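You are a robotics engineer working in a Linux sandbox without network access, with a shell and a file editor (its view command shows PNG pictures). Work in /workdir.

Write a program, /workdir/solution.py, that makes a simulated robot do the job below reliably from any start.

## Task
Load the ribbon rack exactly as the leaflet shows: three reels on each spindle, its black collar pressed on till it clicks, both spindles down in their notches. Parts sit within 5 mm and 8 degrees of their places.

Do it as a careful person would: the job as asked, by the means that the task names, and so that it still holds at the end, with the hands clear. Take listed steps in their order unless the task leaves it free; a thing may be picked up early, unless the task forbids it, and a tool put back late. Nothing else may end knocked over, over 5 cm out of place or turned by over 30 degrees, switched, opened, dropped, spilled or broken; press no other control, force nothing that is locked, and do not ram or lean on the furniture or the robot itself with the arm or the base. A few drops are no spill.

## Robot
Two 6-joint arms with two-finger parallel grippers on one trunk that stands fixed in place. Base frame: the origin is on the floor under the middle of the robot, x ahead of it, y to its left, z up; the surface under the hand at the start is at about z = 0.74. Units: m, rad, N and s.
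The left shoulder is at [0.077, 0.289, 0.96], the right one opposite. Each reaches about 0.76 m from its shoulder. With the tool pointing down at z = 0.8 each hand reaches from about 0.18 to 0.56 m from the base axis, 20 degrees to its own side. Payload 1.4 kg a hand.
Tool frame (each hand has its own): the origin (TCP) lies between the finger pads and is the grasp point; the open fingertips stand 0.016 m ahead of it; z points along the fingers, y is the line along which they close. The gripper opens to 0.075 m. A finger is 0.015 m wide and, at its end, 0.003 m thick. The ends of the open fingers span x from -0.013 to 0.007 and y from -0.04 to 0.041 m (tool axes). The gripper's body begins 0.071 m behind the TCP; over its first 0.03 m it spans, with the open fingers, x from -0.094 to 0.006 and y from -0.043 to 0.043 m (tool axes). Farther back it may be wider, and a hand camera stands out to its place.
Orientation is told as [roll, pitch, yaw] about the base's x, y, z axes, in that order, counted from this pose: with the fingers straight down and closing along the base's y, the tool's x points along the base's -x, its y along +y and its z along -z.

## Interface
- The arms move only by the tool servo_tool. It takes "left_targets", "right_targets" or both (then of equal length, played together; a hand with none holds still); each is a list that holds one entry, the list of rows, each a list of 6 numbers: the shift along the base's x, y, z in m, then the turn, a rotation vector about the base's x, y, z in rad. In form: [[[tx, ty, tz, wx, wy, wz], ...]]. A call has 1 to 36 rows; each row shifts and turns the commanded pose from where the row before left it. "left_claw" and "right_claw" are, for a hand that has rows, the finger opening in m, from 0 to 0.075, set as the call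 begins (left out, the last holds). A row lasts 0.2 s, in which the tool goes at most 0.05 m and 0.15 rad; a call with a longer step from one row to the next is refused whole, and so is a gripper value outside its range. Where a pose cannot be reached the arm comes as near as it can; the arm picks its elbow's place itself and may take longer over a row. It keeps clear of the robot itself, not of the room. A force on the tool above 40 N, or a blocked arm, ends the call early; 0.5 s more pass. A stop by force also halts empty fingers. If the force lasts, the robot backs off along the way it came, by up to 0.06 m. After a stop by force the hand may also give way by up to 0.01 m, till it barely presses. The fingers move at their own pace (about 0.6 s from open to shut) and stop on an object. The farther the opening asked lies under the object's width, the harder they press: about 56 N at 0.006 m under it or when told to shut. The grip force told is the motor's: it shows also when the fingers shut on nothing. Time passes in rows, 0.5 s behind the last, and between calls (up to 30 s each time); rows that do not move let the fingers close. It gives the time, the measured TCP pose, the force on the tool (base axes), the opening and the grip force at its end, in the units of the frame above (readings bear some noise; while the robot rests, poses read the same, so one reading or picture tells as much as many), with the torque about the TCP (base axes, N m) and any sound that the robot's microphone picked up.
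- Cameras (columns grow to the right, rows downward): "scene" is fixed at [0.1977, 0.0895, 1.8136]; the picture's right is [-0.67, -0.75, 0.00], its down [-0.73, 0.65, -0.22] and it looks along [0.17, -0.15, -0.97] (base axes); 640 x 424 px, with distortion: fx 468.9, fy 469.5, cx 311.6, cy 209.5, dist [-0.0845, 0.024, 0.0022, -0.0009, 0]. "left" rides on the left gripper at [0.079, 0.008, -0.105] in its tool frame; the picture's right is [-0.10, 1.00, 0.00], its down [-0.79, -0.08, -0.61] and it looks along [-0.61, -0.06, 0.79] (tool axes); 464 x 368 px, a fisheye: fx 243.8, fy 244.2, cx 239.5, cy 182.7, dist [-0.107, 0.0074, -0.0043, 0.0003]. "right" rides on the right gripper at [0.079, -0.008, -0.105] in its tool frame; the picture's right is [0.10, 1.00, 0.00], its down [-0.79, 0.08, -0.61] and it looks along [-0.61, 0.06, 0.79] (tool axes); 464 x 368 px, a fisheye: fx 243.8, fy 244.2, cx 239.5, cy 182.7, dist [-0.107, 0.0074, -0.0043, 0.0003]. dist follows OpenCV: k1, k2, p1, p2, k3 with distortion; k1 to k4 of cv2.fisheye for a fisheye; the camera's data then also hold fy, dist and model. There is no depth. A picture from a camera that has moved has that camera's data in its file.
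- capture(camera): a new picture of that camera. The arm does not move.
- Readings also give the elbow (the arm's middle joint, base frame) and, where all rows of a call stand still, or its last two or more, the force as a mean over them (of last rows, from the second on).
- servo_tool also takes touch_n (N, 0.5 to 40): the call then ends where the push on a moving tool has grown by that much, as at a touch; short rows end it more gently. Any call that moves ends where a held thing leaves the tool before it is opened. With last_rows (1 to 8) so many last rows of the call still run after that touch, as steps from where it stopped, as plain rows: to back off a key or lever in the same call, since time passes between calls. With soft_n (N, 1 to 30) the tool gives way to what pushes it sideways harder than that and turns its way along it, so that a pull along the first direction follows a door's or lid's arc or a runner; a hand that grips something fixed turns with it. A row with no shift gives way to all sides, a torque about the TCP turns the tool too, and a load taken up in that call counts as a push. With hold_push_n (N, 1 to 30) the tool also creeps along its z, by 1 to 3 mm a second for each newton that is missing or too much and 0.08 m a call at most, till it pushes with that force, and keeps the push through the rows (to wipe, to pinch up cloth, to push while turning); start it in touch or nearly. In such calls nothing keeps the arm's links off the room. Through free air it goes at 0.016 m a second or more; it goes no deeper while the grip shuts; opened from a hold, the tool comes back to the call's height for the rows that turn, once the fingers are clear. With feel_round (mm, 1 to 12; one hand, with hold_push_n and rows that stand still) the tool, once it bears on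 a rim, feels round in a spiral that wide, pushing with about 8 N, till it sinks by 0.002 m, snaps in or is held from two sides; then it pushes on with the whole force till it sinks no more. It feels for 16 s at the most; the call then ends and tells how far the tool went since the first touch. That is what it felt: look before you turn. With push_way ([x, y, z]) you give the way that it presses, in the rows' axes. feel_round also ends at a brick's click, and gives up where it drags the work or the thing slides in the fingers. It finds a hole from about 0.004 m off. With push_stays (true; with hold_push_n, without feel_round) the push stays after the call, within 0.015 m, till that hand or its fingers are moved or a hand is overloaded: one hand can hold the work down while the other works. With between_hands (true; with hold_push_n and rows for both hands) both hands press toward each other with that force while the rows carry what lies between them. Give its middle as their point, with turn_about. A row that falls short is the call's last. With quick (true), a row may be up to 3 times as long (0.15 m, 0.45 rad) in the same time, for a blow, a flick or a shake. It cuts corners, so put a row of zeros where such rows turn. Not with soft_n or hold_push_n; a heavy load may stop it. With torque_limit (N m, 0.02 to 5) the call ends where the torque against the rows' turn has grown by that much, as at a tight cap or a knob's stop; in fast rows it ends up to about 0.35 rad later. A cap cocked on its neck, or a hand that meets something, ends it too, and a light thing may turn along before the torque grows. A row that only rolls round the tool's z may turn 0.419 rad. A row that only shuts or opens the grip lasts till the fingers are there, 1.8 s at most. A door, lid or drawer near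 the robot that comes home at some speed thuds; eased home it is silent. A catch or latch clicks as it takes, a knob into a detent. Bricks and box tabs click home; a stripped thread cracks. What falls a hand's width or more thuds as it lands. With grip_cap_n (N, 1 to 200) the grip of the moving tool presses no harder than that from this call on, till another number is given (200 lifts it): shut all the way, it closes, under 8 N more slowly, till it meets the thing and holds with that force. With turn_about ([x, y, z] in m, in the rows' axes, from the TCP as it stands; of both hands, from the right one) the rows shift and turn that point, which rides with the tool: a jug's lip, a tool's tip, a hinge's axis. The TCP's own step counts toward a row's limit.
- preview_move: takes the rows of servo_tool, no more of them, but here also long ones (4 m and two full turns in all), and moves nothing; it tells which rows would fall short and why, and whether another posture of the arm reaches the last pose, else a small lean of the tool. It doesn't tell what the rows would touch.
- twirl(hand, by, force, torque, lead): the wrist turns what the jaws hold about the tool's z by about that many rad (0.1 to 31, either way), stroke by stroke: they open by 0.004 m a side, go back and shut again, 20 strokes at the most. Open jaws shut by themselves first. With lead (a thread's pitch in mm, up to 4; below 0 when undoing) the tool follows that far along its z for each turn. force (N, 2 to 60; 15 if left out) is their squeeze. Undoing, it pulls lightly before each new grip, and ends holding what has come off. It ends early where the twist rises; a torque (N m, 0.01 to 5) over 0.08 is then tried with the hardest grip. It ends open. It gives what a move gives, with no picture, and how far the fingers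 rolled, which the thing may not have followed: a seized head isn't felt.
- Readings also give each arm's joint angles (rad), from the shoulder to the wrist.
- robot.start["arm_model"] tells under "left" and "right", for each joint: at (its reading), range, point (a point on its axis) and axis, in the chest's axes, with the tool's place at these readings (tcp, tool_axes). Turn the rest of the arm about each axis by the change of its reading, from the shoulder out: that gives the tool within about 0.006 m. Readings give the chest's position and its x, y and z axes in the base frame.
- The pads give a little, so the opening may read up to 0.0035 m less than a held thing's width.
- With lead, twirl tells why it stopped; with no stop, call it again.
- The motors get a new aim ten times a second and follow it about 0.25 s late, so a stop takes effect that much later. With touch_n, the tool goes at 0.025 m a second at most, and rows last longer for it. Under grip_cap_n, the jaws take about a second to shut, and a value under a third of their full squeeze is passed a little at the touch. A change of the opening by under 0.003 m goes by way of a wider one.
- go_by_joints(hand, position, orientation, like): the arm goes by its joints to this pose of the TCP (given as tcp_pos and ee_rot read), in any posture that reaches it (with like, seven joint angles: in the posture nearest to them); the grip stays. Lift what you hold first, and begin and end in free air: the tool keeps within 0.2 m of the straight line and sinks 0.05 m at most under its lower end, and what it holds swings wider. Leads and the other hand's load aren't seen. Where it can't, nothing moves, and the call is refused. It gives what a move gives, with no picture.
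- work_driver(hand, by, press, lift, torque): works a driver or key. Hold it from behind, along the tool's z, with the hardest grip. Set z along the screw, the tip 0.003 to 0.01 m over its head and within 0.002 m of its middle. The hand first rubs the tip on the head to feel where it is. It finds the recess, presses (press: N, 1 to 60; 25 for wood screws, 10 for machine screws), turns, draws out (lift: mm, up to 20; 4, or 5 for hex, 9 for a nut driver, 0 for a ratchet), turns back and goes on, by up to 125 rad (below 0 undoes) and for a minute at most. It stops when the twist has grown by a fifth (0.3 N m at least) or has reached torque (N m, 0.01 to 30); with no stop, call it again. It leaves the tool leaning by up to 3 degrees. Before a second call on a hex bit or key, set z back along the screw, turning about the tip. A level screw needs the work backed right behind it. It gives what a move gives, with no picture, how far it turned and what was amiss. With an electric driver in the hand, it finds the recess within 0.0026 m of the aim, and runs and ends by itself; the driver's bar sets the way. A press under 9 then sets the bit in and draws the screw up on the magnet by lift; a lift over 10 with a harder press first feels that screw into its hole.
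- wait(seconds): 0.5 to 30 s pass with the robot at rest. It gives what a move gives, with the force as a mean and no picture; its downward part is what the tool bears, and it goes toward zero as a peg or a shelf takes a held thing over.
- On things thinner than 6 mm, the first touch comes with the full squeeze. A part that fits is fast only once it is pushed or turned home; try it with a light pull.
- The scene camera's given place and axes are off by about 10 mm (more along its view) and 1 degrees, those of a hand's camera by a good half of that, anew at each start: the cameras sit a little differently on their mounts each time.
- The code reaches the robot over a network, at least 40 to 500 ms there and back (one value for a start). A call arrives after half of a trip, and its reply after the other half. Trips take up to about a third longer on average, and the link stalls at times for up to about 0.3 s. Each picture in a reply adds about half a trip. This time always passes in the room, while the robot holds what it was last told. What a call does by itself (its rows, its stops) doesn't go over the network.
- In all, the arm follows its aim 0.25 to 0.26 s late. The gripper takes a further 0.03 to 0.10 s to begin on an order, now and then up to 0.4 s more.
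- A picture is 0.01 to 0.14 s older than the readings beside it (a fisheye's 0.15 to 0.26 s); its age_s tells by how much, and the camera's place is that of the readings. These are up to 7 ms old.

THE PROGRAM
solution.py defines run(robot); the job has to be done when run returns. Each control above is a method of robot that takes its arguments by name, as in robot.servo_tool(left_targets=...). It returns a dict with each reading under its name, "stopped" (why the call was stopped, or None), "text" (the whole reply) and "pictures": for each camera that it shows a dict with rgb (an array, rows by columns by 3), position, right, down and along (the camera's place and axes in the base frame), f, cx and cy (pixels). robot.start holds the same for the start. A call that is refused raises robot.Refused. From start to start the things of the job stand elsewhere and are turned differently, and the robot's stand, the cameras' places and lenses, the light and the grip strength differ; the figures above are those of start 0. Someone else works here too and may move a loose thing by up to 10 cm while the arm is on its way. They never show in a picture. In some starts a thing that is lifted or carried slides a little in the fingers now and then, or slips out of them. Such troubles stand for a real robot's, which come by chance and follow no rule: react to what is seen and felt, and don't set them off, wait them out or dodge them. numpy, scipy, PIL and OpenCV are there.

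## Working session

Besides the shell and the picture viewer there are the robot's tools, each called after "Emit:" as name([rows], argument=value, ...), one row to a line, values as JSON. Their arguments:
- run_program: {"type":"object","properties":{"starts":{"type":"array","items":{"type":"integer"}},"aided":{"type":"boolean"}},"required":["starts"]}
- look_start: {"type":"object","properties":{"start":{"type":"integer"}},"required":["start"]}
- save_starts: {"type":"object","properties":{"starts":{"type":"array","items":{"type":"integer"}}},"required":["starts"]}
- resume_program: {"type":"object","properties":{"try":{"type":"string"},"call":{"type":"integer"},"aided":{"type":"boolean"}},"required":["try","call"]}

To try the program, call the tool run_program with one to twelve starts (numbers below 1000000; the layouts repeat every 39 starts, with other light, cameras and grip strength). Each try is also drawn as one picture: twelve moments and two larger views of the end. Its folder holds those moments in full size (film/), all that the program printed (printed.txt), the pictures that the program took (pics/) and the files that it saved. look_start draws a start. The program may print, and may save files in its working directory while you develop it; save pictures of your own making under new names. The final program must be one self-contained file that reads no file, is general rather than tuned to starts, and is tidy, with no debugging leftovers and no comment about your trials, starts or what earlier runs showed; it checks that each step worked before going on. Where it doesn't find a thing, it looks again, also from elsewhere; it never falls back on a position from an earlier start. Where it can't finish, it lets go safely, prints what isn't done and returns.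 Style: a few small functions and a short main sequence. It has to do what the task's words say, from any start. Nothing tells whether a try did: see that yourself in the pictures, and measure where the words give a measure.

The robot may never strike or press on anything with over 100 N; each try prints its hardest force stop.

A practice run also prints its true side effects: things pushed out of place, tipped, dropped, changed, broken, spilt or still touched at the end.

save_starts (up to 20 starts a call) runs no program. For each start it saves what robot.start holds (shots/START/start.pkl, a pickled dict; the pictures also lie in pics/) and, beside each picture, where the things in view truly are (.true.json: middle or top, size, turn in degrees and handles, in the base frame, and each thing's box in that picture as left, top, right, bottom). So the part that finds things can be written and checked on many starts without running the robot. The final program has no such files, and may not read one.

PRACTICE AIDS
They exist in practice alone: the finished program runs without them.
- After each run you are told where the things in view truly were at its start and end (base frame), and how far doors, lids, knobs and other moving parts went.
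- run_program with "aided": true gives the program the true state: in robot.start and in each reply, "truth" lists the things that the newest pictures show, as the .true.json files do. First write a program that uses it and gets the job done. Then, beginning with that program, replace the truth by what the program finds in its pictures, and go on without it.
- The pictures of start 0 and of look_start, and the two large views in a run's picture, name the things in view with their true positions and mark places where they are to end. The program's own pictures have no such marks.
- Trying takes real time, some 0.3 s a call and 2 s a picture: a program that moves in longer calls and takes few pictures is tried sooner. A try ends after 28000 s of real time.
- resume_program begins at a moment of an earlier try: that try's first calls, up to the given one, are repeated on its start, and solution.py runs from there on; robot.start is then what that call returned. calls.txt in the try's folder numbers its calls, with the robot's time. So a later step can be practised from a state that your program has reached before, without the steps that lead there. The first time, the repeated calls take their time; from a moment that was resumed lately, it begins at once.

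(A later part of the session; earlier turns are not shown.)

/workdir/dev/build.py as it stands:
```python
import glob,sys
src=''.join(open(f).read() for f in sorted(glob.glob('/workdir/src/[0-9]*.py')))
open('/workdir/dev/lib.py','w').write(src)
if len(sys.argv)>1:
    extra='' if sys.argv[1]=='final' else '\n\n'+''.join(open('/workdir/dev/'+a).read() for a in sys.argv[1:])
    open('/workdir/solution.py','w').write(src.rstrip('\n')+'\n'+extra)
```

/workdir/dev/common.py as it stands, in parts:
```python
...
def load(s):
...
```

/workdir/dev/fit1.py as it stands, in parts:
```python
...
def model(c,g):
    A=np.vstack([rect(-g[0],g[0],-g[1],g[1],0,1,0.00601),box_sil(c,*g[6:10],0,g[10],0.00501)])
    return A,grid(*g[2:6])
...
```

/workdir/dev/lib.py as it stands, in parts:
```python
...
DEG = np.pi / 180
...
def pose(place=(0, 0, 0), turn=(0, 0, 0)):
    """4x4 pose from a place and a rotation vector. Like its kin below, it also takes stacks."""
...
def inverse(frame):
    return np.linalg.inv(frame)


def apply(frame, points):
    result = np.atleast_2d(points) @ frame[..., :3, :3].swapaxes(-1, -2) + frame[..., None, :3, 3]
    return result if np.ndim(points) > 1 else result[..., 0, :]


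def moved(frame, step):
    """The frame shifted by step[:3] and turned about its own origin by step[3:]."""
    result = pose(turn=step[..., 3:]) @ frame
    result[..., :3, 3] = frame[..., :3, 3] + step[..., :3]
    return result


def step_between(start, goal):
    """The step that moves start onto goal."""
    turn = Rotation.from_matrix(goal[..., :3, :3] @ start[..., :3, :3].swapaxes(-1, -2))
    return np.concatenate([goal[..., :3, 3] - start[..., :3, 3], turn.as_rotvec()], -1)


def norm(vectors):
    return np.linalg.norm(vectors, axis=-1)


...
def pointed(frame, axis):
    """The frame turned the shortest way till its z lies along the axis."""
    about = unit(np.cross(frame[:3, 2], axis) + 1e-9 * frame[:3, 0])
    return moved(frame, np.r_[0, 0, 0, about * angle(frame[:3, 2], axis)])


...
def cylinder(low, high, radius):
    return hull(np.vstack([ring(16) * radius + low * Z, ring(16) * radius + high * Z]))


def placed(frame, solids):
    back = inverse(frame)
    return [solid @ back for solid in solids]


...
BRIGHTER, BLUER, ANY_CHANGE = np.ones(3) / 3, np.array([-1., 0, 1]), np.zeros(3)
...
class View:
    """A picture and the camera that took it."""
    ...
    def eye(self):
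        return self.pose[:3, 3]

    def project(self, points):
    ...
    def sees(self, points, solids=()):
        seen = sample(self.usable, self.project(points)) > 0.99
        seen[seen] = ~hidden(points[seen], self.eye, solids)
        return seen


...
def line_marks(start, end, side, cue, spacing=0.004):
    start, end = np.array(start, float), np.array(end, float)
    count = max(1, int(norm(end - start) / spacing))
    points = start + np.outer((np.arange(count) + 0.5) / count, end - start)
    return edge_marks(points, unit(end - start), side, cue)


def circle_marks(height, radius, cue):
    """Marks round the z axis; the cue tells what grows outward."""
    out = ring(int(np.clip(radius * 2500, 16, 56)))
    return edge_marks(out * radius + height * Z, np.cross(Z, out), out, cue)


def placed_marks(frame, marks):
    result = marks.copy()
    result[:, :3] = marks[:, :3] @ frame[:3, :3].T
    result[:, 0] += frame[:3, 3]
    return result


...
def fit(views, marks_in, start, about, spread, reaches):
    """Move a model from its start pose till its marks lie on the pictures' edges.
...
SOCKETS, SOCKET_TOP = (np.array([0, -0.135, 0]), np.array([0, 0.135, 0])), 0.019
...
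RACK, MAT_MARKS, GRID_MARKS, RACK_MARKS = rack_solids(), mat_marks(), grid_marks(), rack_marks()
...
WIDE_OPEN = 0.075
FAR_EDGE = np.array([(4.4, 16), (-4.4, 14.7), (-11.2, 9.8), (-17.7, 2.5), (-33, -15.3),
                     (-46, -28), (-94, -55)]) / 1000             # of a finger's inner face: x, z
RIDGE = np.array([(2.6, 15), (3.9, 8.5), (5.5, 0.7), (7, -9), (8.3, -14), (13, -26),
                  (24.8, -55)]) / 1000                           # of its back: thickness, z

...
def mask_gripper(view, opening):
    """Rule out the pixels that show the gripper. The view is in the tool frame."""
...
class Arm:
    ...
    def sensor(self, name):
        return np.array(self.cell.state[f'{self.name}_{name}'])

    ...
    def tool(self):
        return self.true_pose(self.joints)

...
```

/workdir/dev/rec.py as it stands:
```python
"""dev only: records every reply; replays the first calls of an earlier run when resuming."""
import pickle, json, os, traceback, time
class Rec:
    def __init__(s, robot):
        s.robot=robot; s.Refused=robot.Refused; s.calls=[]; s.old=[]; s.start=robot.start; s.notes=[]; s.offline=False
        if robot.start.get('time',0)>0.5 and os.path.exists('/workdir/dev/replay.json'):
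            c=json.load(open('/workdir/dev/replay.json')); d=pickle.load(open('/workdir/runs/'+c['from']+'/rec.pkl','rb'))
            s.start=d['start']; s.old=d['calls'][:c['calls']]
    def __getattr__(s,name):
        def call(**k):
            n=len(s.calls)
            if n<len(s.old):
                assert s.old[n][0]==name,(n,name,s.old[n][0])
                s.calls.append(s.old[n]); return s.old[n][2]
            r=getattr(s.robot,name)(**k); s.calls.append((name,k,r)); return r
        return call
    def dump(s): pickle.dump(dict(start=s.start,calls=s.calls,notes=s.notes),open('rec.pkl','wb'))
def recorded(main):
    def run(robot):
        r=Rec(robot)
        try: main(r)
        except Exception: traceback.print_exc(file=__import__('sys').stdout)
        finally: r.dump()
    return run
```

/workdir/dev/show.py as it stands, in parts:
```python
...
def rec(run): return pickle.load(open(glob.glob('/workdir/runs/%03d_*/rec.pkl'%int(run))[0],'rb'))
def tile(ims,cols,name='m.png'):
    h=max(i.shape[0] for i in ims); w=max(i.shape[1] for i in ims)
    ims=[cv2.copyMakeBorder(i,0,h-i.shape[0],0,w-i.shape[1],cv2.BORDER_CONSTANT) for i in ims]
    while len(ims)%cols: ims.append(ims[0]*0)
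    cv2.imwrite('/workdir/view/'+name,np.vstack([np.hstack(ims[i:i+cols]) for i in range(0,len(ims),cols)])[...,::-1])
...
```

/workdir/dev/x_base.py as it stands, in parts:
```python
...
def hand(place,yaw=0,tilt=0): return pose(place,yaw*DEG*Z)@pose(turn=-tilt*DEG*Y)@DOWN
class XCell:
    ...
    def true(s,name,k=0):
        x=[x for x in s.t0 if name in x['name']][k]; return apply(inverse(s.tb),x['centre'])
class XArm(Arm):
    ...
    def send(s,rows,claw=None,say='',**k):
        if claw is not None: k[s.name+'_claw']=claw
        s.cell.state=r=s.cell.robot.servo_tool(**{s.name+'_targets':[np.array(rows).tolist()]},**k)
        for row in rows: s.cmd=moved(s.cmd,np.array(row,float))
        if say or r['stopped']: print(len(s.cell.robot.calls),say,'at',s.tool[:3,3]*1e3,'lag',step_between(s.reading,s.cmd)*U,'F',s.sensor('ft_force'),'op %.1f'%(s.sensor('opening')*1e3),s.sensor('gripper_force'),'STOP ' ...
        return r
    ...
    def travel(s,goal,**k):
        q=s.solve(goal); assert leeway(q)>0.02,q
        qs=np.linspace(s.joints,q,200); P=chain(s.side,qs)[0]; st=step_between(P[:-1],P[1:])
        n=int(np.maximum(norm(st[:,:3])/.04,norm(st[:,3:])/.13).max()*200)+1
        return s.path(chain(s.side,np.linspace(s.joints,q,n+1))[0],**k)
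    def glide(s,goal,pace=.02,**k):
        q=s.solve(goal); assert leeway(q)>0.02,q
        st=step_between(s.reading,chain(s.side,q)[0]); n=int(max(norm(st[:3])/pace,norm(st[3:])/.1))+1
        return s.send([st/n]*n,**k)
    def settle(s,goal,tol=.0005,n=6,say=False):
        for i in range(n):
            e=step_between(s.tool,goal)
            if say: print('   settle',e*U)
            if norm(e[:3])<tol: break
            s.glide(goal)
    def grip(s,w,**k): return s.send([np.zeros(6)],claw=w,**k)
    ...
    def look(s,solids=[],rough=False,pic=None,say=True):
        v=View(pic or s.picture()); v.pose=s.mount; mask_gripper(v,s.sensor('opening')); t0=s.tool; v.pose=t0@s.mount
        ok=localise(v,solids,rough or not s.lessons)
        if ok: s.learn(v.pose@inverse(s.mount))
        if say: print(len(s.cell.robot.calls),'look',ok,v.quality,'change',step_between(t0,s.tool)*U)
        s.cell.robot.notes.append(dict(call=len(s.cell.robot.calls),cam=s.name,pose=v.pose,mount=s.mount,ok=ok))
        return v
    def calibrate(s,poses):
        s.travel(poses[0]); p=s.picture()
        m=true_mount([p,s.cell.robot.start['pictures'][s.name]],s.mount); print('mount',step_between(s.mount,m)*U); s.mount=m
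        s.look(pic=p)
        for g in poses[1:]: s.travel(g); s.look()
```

View /workdir/view/m.png

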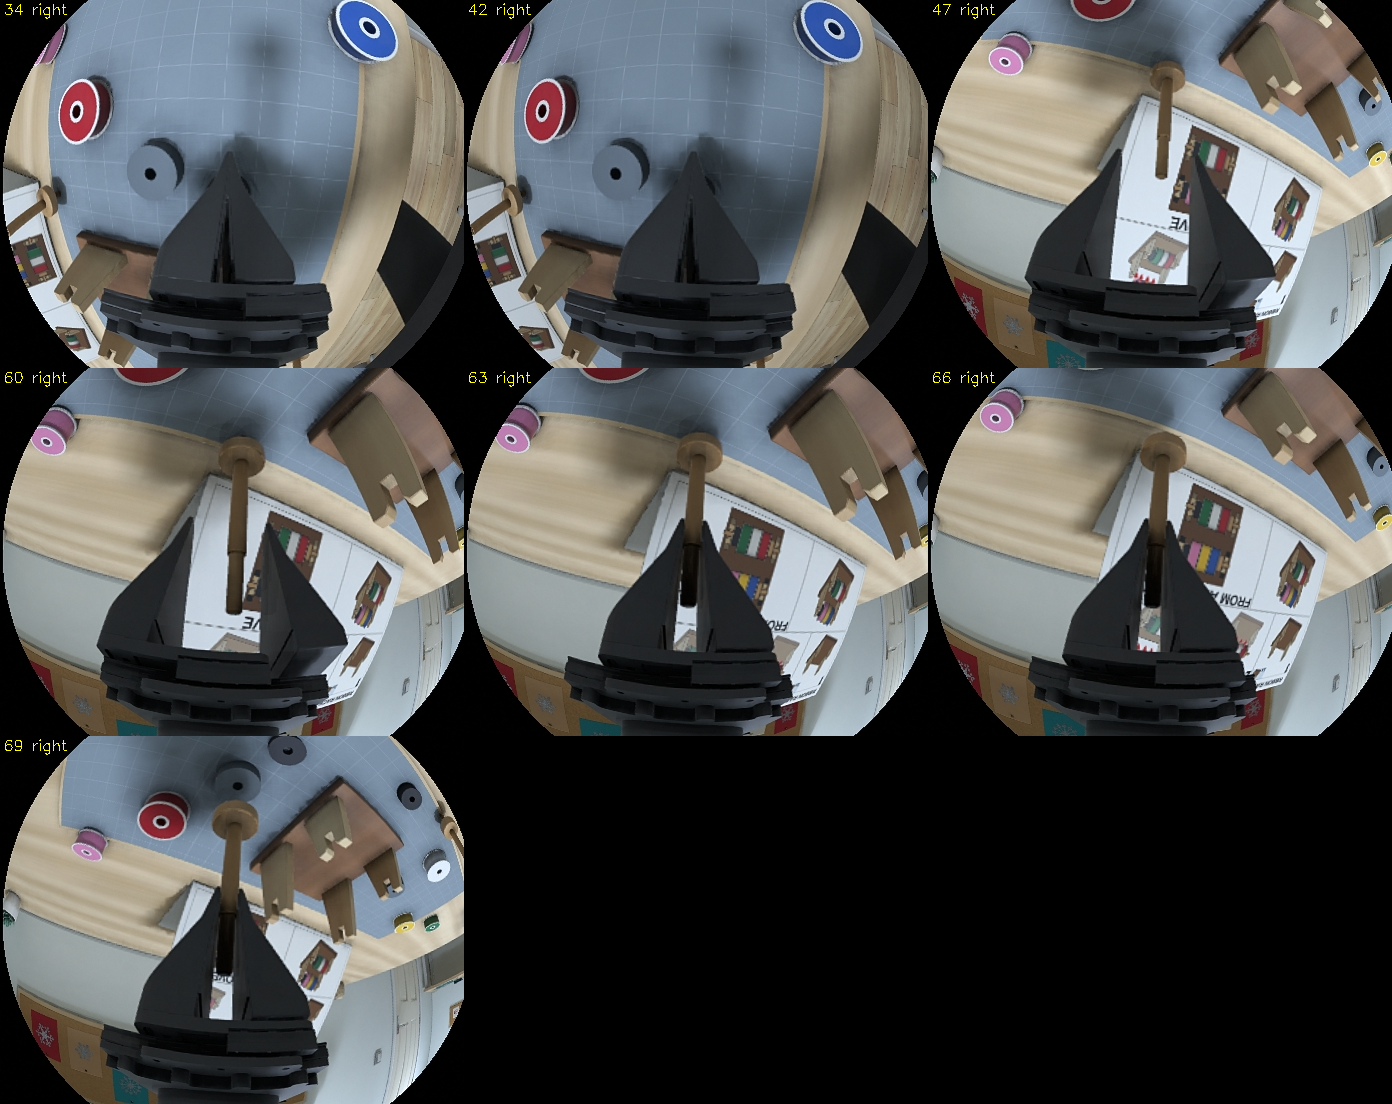

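```bash
cd /workdir
cat > src/05_parts.py <<'E'

# ---------------------------------------------------------------- the parts

# Each shape is a pile of cylinders (low, high, radius) on the part's z axis.
SHAPES = {'spindle': [(0, 0.019, 0.004), (0.019, 0.0295, 0.0155), (0.0295, 0.097, 0.00475),
                      (0.097, 0.1275, 0.004)],
          'reel': [(0, 0.022, 0.027)],
          'collar': [(0, 0.012, 0.016)]}
FACE_RINGS = {'spindle': [], 'collar': [(0.0043, BRIGHTER)],
              'reel': [(0.0058, BRIGHTER), (0.009, -BRIGHTER), (0.0246, BRIGHTER)]}
SOLIDS = {kind: [cylinder(*piece) for piece in shape] for kind, shape in SHAPES.items()}


def outline_marks(kind, eye):
    """The edges that a part may show to an eye, both in the part's frame."""
    marks = []
    for low, high, radius in SHAPES[kind]:
        cue = -BRIGHTER if kind == 'reel' else ANY_CHANGE
        for height in (low, high):
            marks.append(circle_marks(height, radius, cue))
            marks += [circle_marks(height, *face_ring) for face_ring in FACE_RINGS[kind]]
        if kind != 'reel' and norm(eye[:2]) > radius:
            for turn in np.arctan2(eye[1], eye[0]) + np.arccos(radius / norm(eye[:2])) * np.array([-1, 1]):
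                out = np.array([np.cos(turn), np.sin(turn), 0])
                marks.append(line_marks(out * radius + low * Z, out * radius + high * Z, out, cue, 0.0025))
    return np.vstack(marks)


class Part:
    """A spindle, reel or collar. A spindle carries its load along."""

    def __init__(self, name, place):
        self.name, self.pose, self.load = name, place, []
        self.kind = name if name in SHAPES else 'reel'
        self.height = SHAPES[self.kind][-1][1]

    def pieces(self, frame):
        """The kinds and poses of the part and of all that is on it."""
        pieces, level = [(self.kind, frame)], SHAPES['spindle'][1][1]
        for part in self.load:
            pieces.append((part.kind, frame @ pose(level * Z)))
            level += part.height
        return pieces

    def solids(self, frame=None):
        pieces = self.pieces(self.pose if frame is None else frame)
        return [solid for kind, place in pieces for solid in placed(place, SOLIDS[kind])]

    def measure(self, views, solids, spread, reaches=(8, 4, 2)):
        """Fit the part to the pictures. Gives its pose and the share of its edges that fit."""
        def marks_in(view, frame):
            marks = np.vstack([placed_marks(place, outline_marks(kind, apply(inverse(place), view.eye)))
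                               for kind, place in self.pieces(frame)])
            return marks[view.sees(marks[:, 0], solids + self.solids(frame))]

        about = self.pose @ pose(self.height / 2 * Z)
        frame, hits, total = fit(views, marks_in, self.pose, about, spread, reaches)
        return frame, hits / max(total, 60)

E
sed -i 's/FAR_EDGE = np.array(\[(4.4, 16), (-4.4, 14.7), (-11.2, 9.8), (-17.7, 2.5), (-33, -15.3),/FAR_EDGE = np.array([(4.4, 15), (-4.4, 13.7), (-11.2, 8.8), (-17.7, 1.5), (-33, -16.3),/; s/(-46, -28), (-94, -55)\]) \/ 1000 /(-46, -29), (-94, -56)]) \/ 1000 /; s/RIDGE = np.array(\[(2.6, 15), (3.9, 8.5), (5.5, 0.7), (7, -9), (8.3, -14), (13, -26),/RIDGE = np.array([(2.6, 14), (3.9, 7.5), (5.5, -0.3), (7, -10), (8.3, -15), (13, -27),/; s/(24.8, -55)\]) \/ 1000/(24.8, -56)]) \/ 1000/' src/04_gripper.py; head -12 src/04_gripper.py
cat >> dev/x_base.py <<'E'
def overlay(v,part,frame,solids=[],sc=3,half=90):
    im=cv2.resize(np.clip(v.rgb*1.3,0,255).astype(np.uint8),None,fx=sc,fy=sc,interpolation=cv2.INTER_CUBIC)
    m=np.vstack([placed_marks(pl,outline_marks(k,apply(inverse(pl),v.eye))) for k,pl in part.pieces(frame)]); m=m[v.sees(m[:,0],solids+part.solids(frame))]
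    for p in v.project(m[:,0]): cv2.circle(im,tuple(np.round((p+.5)*sc-.5).astype(int).tolist()),1,(0,255,0),-1)
    c=((v.project(apply(frame,part.height/2*Z)[None])[0])*sc).astype(int)
    im=cv2.copyMakeBorder(im,*[half*sc*2]*4,cv2.BORDER_CONSTANT); c=np.clip(c+half*sc*2,half*sc,[im.shape[1]-half*sc,im.shape[0]-half*sc])
    return im[c[1]-half*sc:c[1]+half*sc,c[0]-half*sc:c[0]+half*sc].copy()
def noted(d,call):
    n=[x for x in d['notes'] if x['call']==call][0]; v=View(d['calls'][call-1][2]['pictures'][n['cam']])
    st=[c[2] for c in d['calls'][:call] if c[0]!='capture'][-1]
    v.pose=n['mount']; mask_gripper(v,st[n['cam']+'_opening']); v.pose=n['pose']; v.tool=n['pose']@inverse(n['mount']); return v
E
python3 dev/build.py; cd dev; cat > t_fit.py <<'E'
from lib import *
exec(open('x_base.py').read())
from show import *
d=rec(7); ims=[]
sp=Part('spindle',pose((.132,-.099,0)))
for c in (47,60,63):
    v=noted(d,c); f,q=sp.measure([v],RACK,[.005,.005,.001,.02,.02,.01]); print(c,f[:3,3]*1e3,f[:3,2]*57,q,'in hand',(inverse(v.tool)@f)[:3,3]*1e3,(inverse(v.tool)@f)[:3,2]*57.3); ims.append(overlay(v,sp,f,RACK))
held=inverse(v.tool)@f
for c in (66,69):
    v=noted(d,c); sp.pose=v.tool@held; f,q=sp.measure([v],RACK,[.005,.005,.003,.05,.05,.01]); print(c,f[:3,3]*1e3,f[:3,2]*57,q,'in hand',(inverse(v.tool)@f)[:3,3]*1e3,(inverse(v.tool)@f)[:3,2]*57.3); ims.append(overlay(v,sp,f,RACK))
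for name,p,cs in (('red',(.071,-.183,0),(34,69)),('blue',(-.145,-.257,0),(34,)),('collar',(-.112,.01,0),(69,)),('white',(-.091,.154,0),(69,)),('pink',(.16,-.274,-.002),(47,60))):
  for c in cs:
    v=noted(d,c); r=Part(name,pose(p)); f,q=r.measure([v],RACK,[.005,.005,.005,.1,.1,.01]); print(name,c,f[:3,3]*1e3,f[:3,2]*57,q); ims.append(overlay(v,r,f,RACK,6,45))
tile(ims,4)
E
python3 t_fit.py
```

```text
# ---------------------------------------------------------------- the gripper, in its tool frame

WIDE_OPEN = 0.075
FAR_EDGE = np.array([(4.4, 15), (-4.4, 13.7), (-11.2, 8.8), (-17.7, 1.5), (-33, -16.3),
                     (-46, -29), (-94, -56)]) / 1000             # of a finger's inner face: x, z
RIDGE = np.array([(2.6, 14), (3.9, 7.5), (5.5, -0.3), (7, -10), (8.3, -15), (13, -27),
                  (24.8, -56)]) / 1000                           # of its back: thickness, z


def subdivided(corners, spacing):
    return np.vstack([np.linspace(a, b, int(norm(b - a) / spacing) + 1, endpoint=False)
47 [130.3 -95.9   2.4] [ 1.   0.7 57. ] 0.8421052631578947 in hand [ 36.4   3.6 140.7] [-23.5  -0.  -52.2]
60 [130.7 -98.6   1.5] [ 0.7  0.2 57. ] 0.765625 in hand [39.7  4.5 84.6] [-25.2   0.1 -51.5]
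63 [ 132.4 -101.8    0.1] [-0.2 -0.7 57. ] 0.7829457364341085 in hand [42.1  0.3 86.6] [-25.   -0.2 -51.5]
66 [ 128.5 -101.    39.4] [ 0.9 -0.1 57. ] 0.8217054263565892 in hand [42.   0.2 86.1] [-24.8  -0.1 -51.6]
69 [  -1.5 -134.8   47.8] [ 1.4  1.1 57. ] 0.7906976744186046 in hand [42.5 -0.1 86. ] [-25.7   0.1 -51.2]
red 34 [  72.6 -182.8   -1.5] [-1.   0.1 57. ] 0.9608938547486033
red 69 [  73.  -183.1   -1.8] [-1.1 -0.1 57. ] 0.994413407821229
blue 34 [-146.3 -257.8   -1.7] [ 1.   0.9 57. ] 0.9141104294478528
collar 69 [-112.2    9.9   -0.2] [ 0.4  0.4 57. ] 0.9651162790697675
white 69 [-91.1 156.7  -1.7] [-0.1 -0.1 57. ] 0.41899441340782123
pink 47 [ 156.8 -273.5    0.1] [14.9  1.2 55. ] 0.9776536312849162
pink 60 [ 159.1 -276.    -3.5] [14.9  0.1 55. ] 0.8632478632478633
```

View /workdir/view/m.png

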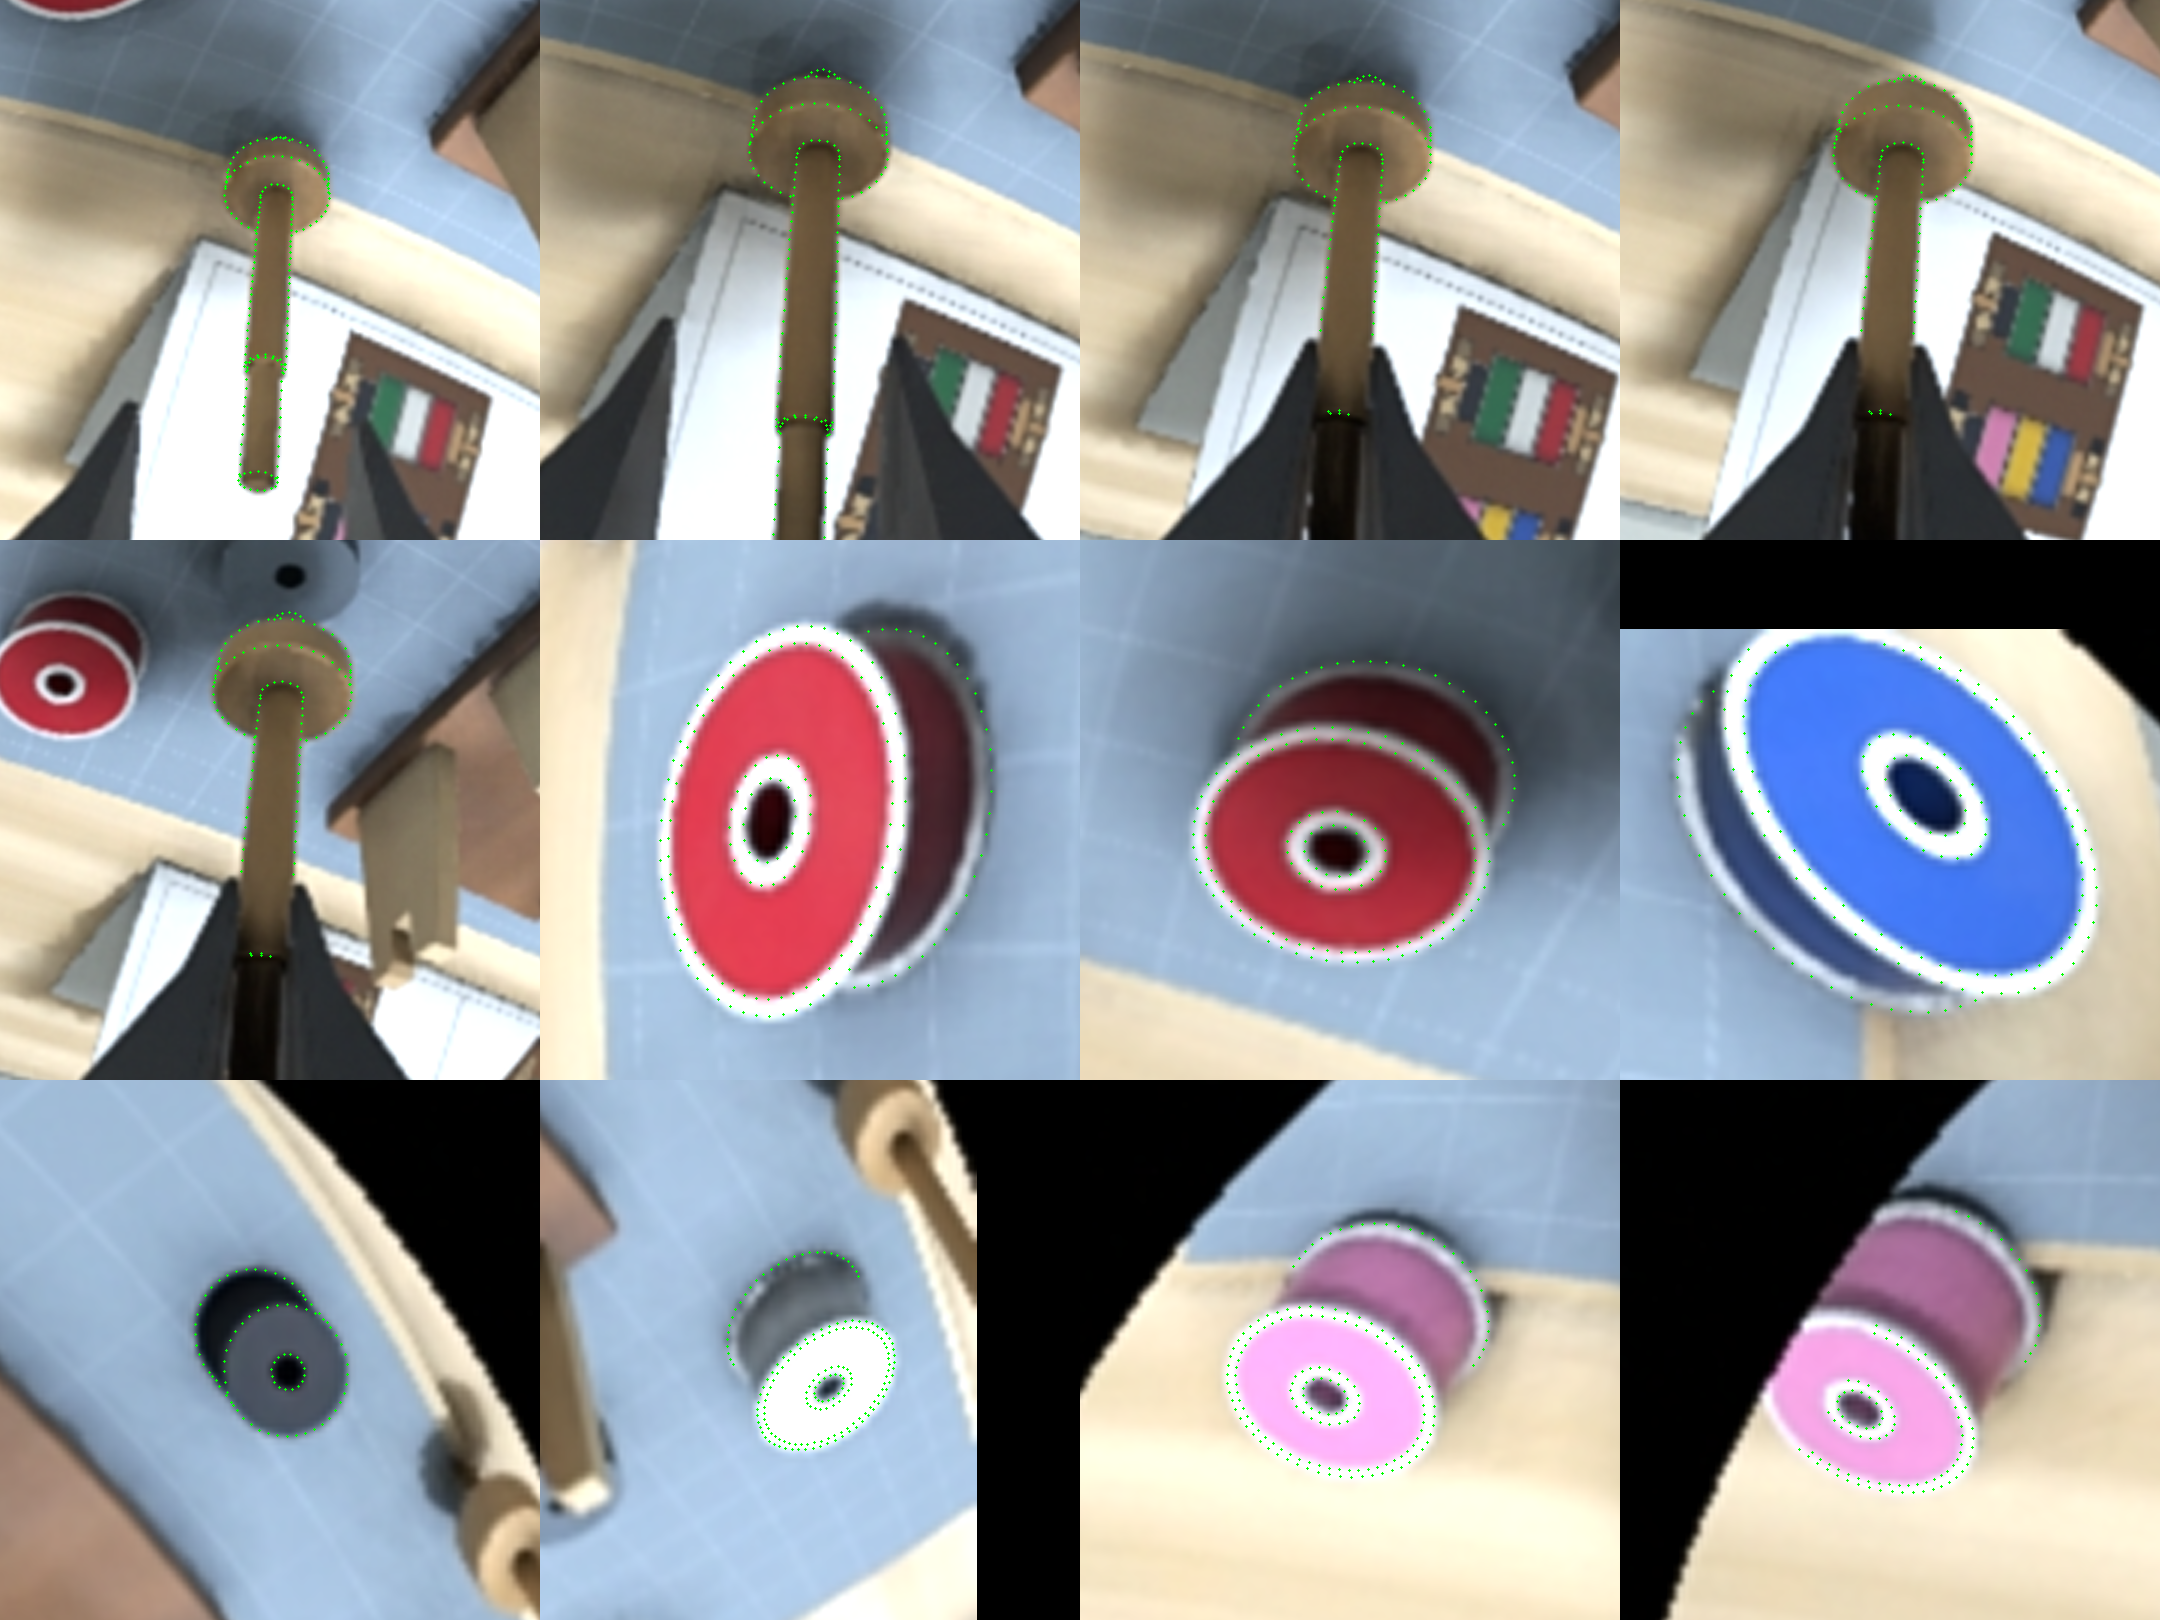

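```bash
cd /workdir; tail -2 runs/007_start0/calls.txt; sed -i 's/(0.0058, BRIGHTER), (0.009, -BRIGHTER), (0.0246, BRIGHTER)/(0.0055, BRIGHTER), (0.009, -BRIGHTER), (0.0243, BRIGHTER)/; s/(0, 0.022, 0.027)/(0, 0.022, 0.0267)/' src/05_parts.py
cat > dev/x3.py <<'E'
def inhand(A,part,held,spread=[.003,.003,.003,.05,.05,.01],solids=[]):
    part.pose=A.tool@held
    v=A.look(solids+part.solids()); part.pose=A.tool@held
    f,q=part.measure([v],RACK+solids,spread); h=inverse(A.tool)@f; print('   held',q,h[:3,3]*1e3,h[:3,2]*57.3,'at',f[:3,3]*1e3,f[:3,2]*57.3); part.pose=f; return h
def over(A,held,place,axis=Z):
    f=pointed(A.tool@held,axis); f[:3,3]=place; return f@inverse(held)
def lower(A,held,goal,n,step,tol=.0004):
    """step down with lateral correction"""
    for k in range(n):
        e=step_between(A.tool,over(A,held,goal)); e[2]=-step; e[:2]*=.7; e[3:]=0
        A.send([np.r_[A.cell.board[:3,:3]@e[:3],0,0,0]/2]*2); print(len(A.cell.robot.calls),'   foot',((A.tool@held)[:3,3]-goal)*1e3,'F',A.sensor('ft_force'),A.cell.state['text'].count('sound'),[l for l in A.cell.state['text'].split('\n') if 'sound' in l or 'click' in l or 'micro' in l])
def main(robot):
    c=XCell(robot); R,L=c.arms['right'],c.arms['left']
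    L.travel(hand((-.17,.45,.23),10,0))
    R.calibrate([hand((-.1,-.28,.2),0,0),hand((0,-.15,.17),30,15)])
    sp=Part('spindle',pose(c.true('spindle',0)*[1,1,0]))
    R.travel(hand((0,-.15,.17),30,15),claw=.04)
    g=hand((*sp.pose[:2,3],.08),20,25)
    R.travel(g@pose(-.05*Z)); v=R.look(sp.solids()); sp.pose,q=sp.measure([v],RACK,[.005,.005,.001,.02,.02,.01]); g[:2,3]=sp.pose[:2,3]
    R.settle(g@pose(-.05*Z),.002); R.glide(g,pace=.01); R.settle(g,.0015)
    R.grip(0,say='grip',grip_cap_n=30); held=inverse(R.tool)@sp.pose
    R.glide(pose(.04*Z)@g,say='lift'); held=inhand(R,sp,held)
    S=SOCKETS[0]
    R.travel(over(R,held,S+.04*Z)); held=inhand(R,sp,held)
    R.glide(over(R,held,S+.027*Z),pace=.01); held=inhand(R,sp,held)
    lower(R,held,S,8,.0015); lower(R,held,S,6,.004)
    held=inhand(R,sp,held)
    R.grip(.04,say='open'); R.glide(R.tool@pose(-.06*Z),pace=.01)
    v=R.look(sp.solids()); sp.pose,q=sp.measure([v],RACK,[.002,.002,.003,.05,.05,.01]); print('spindle',q,sp.pose[:3,3]*1e3,apply(sp.pose,.1275*Z)*1e3)
run=recorded(main)
E
python3 dev/build.py x_base.py x3.py
```

```text
68 88.8 s wait
69 89.1 s capture
```

Emit:
run_program(starts=[0], aided=true)

```text
start 0: the program ran to its end; ended at 60 s after 49 calls; force stops 0; side effects: none; picture: runs/008_start0/film.png
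truly, at the start (base frame, m): wooden spindle middle [0.572, -0.164, 0.813], turned -146.0 degrees; red ribbon reel middle [0.511, -0.248, 0.76], turned -153.0 degrees; white ribbon reel middle [0.349, 0.089, 0.76], turned -21.0 degrees; green ribbon reel middle [0.435, 0.333, 0.751], turned 128.0 degrees; wooden spindle middle [0.296, 0.01, 0.813], turned -131.0 degrees; blue ribbon reel middle [0.295, -0.322, 0.76], turned -165.0 degrees; yellow ribbon reel middle [0.486, 0.22, 0.76], turned -112.0 degrees; pink ribbon reel middle [0.6, -0.339, 0.758], turned -66.0 degrees; black collar middle [0.328, -0.055, 0.755], turned -161.0 degrees; black collar middle [0.415, -0.233, 0.755], turned -88.0 degrees; ribbon rack middle [0.46, -0.065, 0.796], turned -90.0 degrees; ribbon project board middle [0.44, -0.065, 0.754], turned -90.0 degrees
truly, at the end (base frame, m): wooden spindle middle [0.441, -0.2, 0.814], turned -145.0 degrees; red ribbon reel middle [0.511, -0.248, 0.76], turned -153.0 degrees; white ribbon reel middle [0.349, 0.089, 0.76], turned -21.0 degrees; green ribbon reel middle [0.435, 0.333, 0.751], turned 128.0 degrees; wooden spindle middle [0.296, 0.01, 0.813], turned -131.0 degrees; blue ribbon reel middle [0.295, -0.322, 0.76], turned -165.0 degrees; yellow ribbon reel middle [0.486, 0.22, 0.76], turned -112.0 degrees; pink ribbon reel middle [0.6, -0.339, 0.758], turned -66.0 degrees; black collar middle [0.328, -0.055, 0.755], turned -161.0 degrees; black collar middle [0.415, -0.233, 0.755], turned -88.0 degrees; ribbon rack middle [0.46, -0.065, 0.796], turned -90.0 degrees; ribbon project board middle [0.44, -0.065, 0.754], turned -90.0 degrees; ribbon leaflet middle [0.737, 0.032, 0.873], turned -94.0 degrees
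mount [-6.4  7.2  5.2 -0.1  0.3  0.1]
4 look True (np.int64(647), 905) change [ 7.7 -8.5 -0.1 -1.3 -1.7  4.4]
7 look True (np.int64(850), 1162) change [-0.8 -2.  -0.9 -0.3  0.4  0. ]
11 look True (np.int64(459), 598) change [-0.1 -0.6 -0.6  0.2 -0.1 -0.1]
20 grip at [131.2 -98.4  81.8] lag [ 1.6  0.8  2.5  0.1 -0.4 -0. ] F [-1.6 -0.6 -0.6] op 8.8 25.6  {}
21 lift at [132.6 -98.9 118.2] lag [ 0.8  0.6  4.2  0.2 -0.4  0.1] F [13.6  4.3  0.9] op 8.8 26.3  {}
23 look True (np.int64(440), 514) change [ 0.   1.  -0.1 -0.1  0.1  0.1]
   held 0.7857142857142857 [35.6  0.1 73.1] [-24.1  -0.  -52. ] at [130.9 -98.   37.5] [-0.2  0.2 57.3]
26 look True (np.int64(803), 1115) change [-0.9  0.6 -1.  -0.2  0.1  0.1]
   held 0.7181818181818181 [35.9 -0.  72.7] [-24.1   0.1 -52. ] at [  -1.4 -133.    39.8] [-0.1  0.3 57.3]
29 look True (np.int64(800), 1100) change [-0.1  0.2  0.2  0.1 -0.1 -0. ]
   held 0.7387387387387387 [35.9  0.  73. ] [-24.4   0.1 -51.8] at [   1.8 -133.9   33.1] [-0.1 -0.2 57.3]
30    foot [ 0.1 -0.6 30.5] F [-0.3  0.8  0.6] 0 []
31    foot [ 1.  -1.3 29.6] F [-0.2  0.7  0.9] 0 []
32    foot [ 1.1 -0.8 28.7] F [ 0.3 -0.1  1. ] 0 []
33    foot [ 0.4 -0.3 26.3] F [ 0.   0.2 -0.3] 0 []
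34    foot [-0.3  0.6 24.8] F [-0.4 -0.7  3. ] 0 []
35    foot [-0.3 -0.1 22.1] F [-1.6 -1.2  1.4] 0 []
36    foot [ 0.6  0.  21.7] F [ 1.  -0.6  1.7] 0 []
37    foot [-0.7 -0.1 19.8] F [-0.1 -0.1  0.8] 0 []
38    foot [-0.2  0.7 19.4] F [ 5.5 -0.8  4. ] 0 []
39    foot [ 0.2  0.1 18.4] F [-4.6 -2.   5.6] 0 []
40    foot [-1.5  0.3  6.4] F [-0.2 -0.4  1.4] 0 []
41    foot [-0.9  1.2  2.7] F [-2.  -1.1  0.9] 0 []
42    foot [-0.7  1.   2.3] F [-0.4  0.1  3.4] 0 []
43    foot [-0.4  0.4  1.6] F [-0.9 -0.4  5.2] 0 []
45 look True (np.int64(751), 1064) change [ 0.3 -0.8  0.3 -0.   0.  -0.1]
   held 0.8155339805825242 [36.1 -0.3 72.8] [-24.8   0.4 -51.6] at [  -0.2 -135.6    2.1] [ 0.6  0.2 57.3]
46 open at [   3.5 -136.    81.2] lag [-1.   0.3 -5.2  0.1  0.2  0.2] F [5.2 1.1 1.4] op 39.9 0.1  {}
49 look True (np.int64(831), 1156) change [-0.2  0.5 -0.6  0.  -0.1  0.1]
spindle 0.8108108108108109 [   0.4 -135.1    0.9] [  -0.2 -135.2  128.4]
```

```bash
cd /workdir; python3 - <<'E'
s=open('dev/x3.py').read()
s=s.replace("run=recorded(main)\n","""    tip=apply(sp.pose,.1275*Z)
    for k,name in enumerate(('red','blue','pink','collar')):
        p=Part(name,pose(c.true(name,1 if name=='collar' else 0))@pose(-(.006 if name=='collar' else .011)*Z))
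        if name=='pink': p.pose=moved(p.pose,np.r_[0,0,0,0,15*DEG,0])
        yaw,tilt={'red':(0,10),'blue':(-10,0),'pink':(0,20),'collar':(-20,0)}[name]
        R.travel(hand((-.06,-.2,.19),0,10),claw=.075 if name!='collar' else .05)
        g=hand(p.pose[:3,3]+(.019 if name!='collar' else .0185)*Z,yaw,tilt)
        R.travel(pose(.06*Z)@g); v=R.look(sp.solids()+p.solids()); f,q=p.measure([v],RACK+sp.solids(),[.005,.005,.001,.03,.03,.01]); print(name,q,step_between(p.pose,f)*U)
        assert q>.5
        g[:3,3]+=f[:3,3]-p.pose[:3,3]; p.pose=f; g=g@pose(-.008*Z*0)
        g[:2,3]-=(g[:2,2]*.008)
        R.glide(pose(.025*Z)@g); R.glide(g,pace=.01); R.settle(g,.0015,3)
        R.grip(0,say='grip',grip_cap_n=30 if name!='collar' else 200); held=inverse(R.tool)@p.pose
        R.glide(pose(.06*Z)@g,say='lift'); held=inhand(R,p,held,solids=sp.solids())
        R.travel(over(R,held,np.array([-.04,-.19,.15])))
        R.travel(over(R,held,tip+.012*Z)); held=inhand(R,p,held,solids=sp.solids())
        R.glide(over(R,held,tip+.004*Z),pace=.01)
        lower(R,held,tip,8,.0015)
        if name!='collar':
            R.glide(over(R,held,tip*[1,1,0]+max(.052,.033+.022*k)*Z),pace=.01,say='down'); inhand(R,p,held,solids=sp.solids())
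        else:
            inhand(R,p,held,solids=sp.solids())
            lower(R,held,tip,18,.004)
            inhand(R,p,held,solids=sp.solids())
            R.glide(R.tool,say='ease')
        R.grip(.075 if name!='collar' else .05,say='open'); R.glide(pose((.15-R.tool[2,3])*Z)@R.tool,pace=.02)
        sp.load.append(p)
        v=R.look(sp.solids()); f,q=sp.measure([v],RACK,[.002,.002,.003,.03,.03,.01]); print('spindle',q,f[:3,3]*1e3,apply(f,.1275*Z)*1e3)
run=recorded(main)
""")
open('dev/x4.py','w').write(s)
E
echo '{"from":"008_start0","calls":49}' > dev/replay.json; python3 dev/build.py x_base.py x4.py
```

```text
(no output)
```

Emit:
resume_program(try="008_start0", call=49, aided=true)

```text
start 0: the program ran to its end; ended at 237 s after 143 calls; force stops 4, the hardest at 47 N; side effects: ribbon spindle0 is still touched; picture: runs/009_start0/film.png
truly, at the start (base frame, m): wooden spindle middle [0.572, -0.164, 0.813], turned -146.0 degrees; red ribbon reel middle [0.511, -0.248, 0.76], turned -153.0 degrees; white ribbon reel middle [0.349, 0.089, 0.76], turned -21.0 degrees; green ribbon reel middle [0.435, 0.333, 0.751], turned 128.0 degrees; wooden spindle middle [0.296, 0.01, 0.813], turned -131.0 degrees; blue ribbon reel middle [0.295, -0.322, 0.76], turned -165.0 degrees; yellow ribbon reel middle [0.486, 0.22, 0.76], turned -112.0 degrees; pink ribbon reel middle [0.6, -0.339, 0.758], turned -66.0 degrees; black collar middle [0.328, -0.055, 0.755], turned -161.0 degrees; black collar middle [0.415, -0.233, 0.755], turned -88.0 degrees; ribbon rack middle [0.46, -0.065, 0.796], turned -90.0 degrees; ribbon project board middle [0.44, -0.065, 0.754], turned -90.0 degrees
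truly, at the end (base frame, m): wooden spindle middle [0.442, -0.194, 0.815], turned -151.0 degrees; red ribbon reel middle [0.441, -0.196, 0.792], turned -149.0 degrees; white ribbon reel middle [0.349, 0.089, 0.76], turned -21.0 degrees; green ribbon reel middle [0.435, 0.333, 0.751], turned 128.0 degrees; wooden spindle middle [0.296, 0.01, 0.813], turned -131.0 degrees; blue ribbon reel middle [0.442, -0.194, 0.814], turned -169.0 degrees; yellow ribbon reel middle [0.486, 0.22, 0.76], turned -112.0 degrees; pink ribbon reel middle [0.443, -0.192, 0.836], turned -68.0 degrees; black collar middle [0.328, -0.055, 0.755], turned -161.0 degrees; black collar middle [0.415, -0.233, 0.755], turned -88.0 degrees; ribbon rack middle [0.46, -0.065, 0.796], turned -90.0 degrees; ribbon project board middle [0.44, -0.065, 0.754], turned -90.0 degrees; ribbon leaflet middle [0.737, 0.032, 0.873], turned -94.0 degrees
 {}
152 look True (np.int64(656), 874) change [ 0.1  0.8 -1.8  0.1  0.  -0.1]
   held 0.296875 [-3.6 11.1 57.8] [  2.3   2.4 -57.2] at [ -19.8 -155.8   12.8] [-0.5  2.9 57.2]
156 look True (np.int64(889), 1106) change [ 0.6 -0.   0.4 -0.  -0.1  0.1]
   held 0.08974358974358974 [-2.7 10.9 57. ] [  3.1   2.1 -57.2] at [   1.4 -137.7  145.8] [-1.9 -0.1 57.3]
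158    foot [-1.4  0.3  4.2] F [-10.5  -2.4  -2.5] 0 []
159    foot [-0.8 -0.3  2. ] F [-12.5  -0.5  -2.9] 0 []
160    foot [-0.2  0.8  0. ] F [-2.3 -1.5  0. ] 0 []
161    foot [ 1.6  1.1 -1.2] F [0.9 0.3 0.7] 0 []
162    foot [-2.3  0.8 -6.3] F [-9.2 -2.4 -2.4] 0 []
163    foot [-0.8 -1.2 -6.2] F [-12.6  -1.1  -3.1] 0 []
164    foot [ 0.1  0.5 -6.6] F [ 0.4 -0.4  0.5] 0 []
165    foot [-0.1  0.3 -8.5] F [ 1.9 -0.3  0.9] 0 []
167 look True (np.int64(975), 1216) change [-0.3  0.  -0.1  0.   0.1  0.1]
   held 0.1794871794871795 [-4.1  9.7 56.5] [  3.6   3.7 -57.1] at [   0.  -136.4  120.2] [ 0.8  1.6 57.3]
168    foot [ -0.4   0.3 -13.9] F [3.1 0.6 1. ] 0 []
169    foot [  0.2   1.  -16.2] F [ 1.3 -0.4  2.7] 0 []
170    foot [ -1.3  -1.  -21.9] F [2.  1.  0.4] 0 []
171    foot [  0.1  -0.7 -24.6] F [-0.9 -0.2  2. ] 0 []
172    foot [ -1.    0.8 -28.2] F [-2.9 -0.5  0.7] 0 []
173    foot [  0.9   0.3 -29.9] F [-0.8  0.1  1.6] 0 []
174    foot [ -1.7  -0.6 -36.4] F [0.5 0.3 0.5] 0 []
175    foot [ -1.2  -0.3 -39.2] F [ 2.6 -1.2  1.7] 0 []
176    foot [ -0.1   0.1 -43.9] F [4.4 0.  1.2] 0 []
177    foot [ -0.3   0.8 -47. ] F [-2.3 -0.4  0.5] 0 []
178    foot [  1.1  -0.6 -48.9] F [0.  0.7 1.1] 0 []
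179    foot [  0.6   0.3 -53. ] F [-0.5 -1.4  1.4] 0 []
180    foot [  0.1  -0.3 -58.6] F [0.8 0.1 0.9] 0 []
181    foot [ -2.   -0.6 -63.4] F [0.6 0.6 0.4] 0 []
182    foot [ -1.1   0.5 -66.7] F [-2.  -0.8  1.7] 0 []
183    foot [  0.1  -1.  -70.5] F [-9.9 -1.  -0.1] 0 []
184    foot [  1.1   1.1 -71.5] F [9.7 0.6 3.8] 0 []
185    foot [  1.3   0.6 -71.7] F [8.  0.4 5.7] 0 []
187 look True (np.int64(899), 1192) change [-0.5 -0.1  0.1 -0.   0.1 -0. ]
   held 0.0 [-2.7 10.9 57. ] [  3.1   2.1 -57.2] at [   0.3 -135.    56.6] [ 0.2 -0.1 57.3]
188 ease at [  -3.6 -147.4  113.3] lag [  80.5   60.4 -364.1   -0.5  -14.9   -5. ] F [3.  0.1 4.2] op 0.0 43.2  {}
189 open at [  -9.4 -155.9  115. ] lag [  86.3   68.9 -365.7    0.2  -16.    -4.6] F [-0.9 -2.3  4.6] op 49.5 0.1  {}
192 look True (np.int64(893), 1173) change [ 0.5 -1.1 -0.4 -0.1 -0.1 -0. ]
spindle 0.20754716981132076 [   2.4 -129.1   -0.9] [  -0.7 -138.6  126.3]
```

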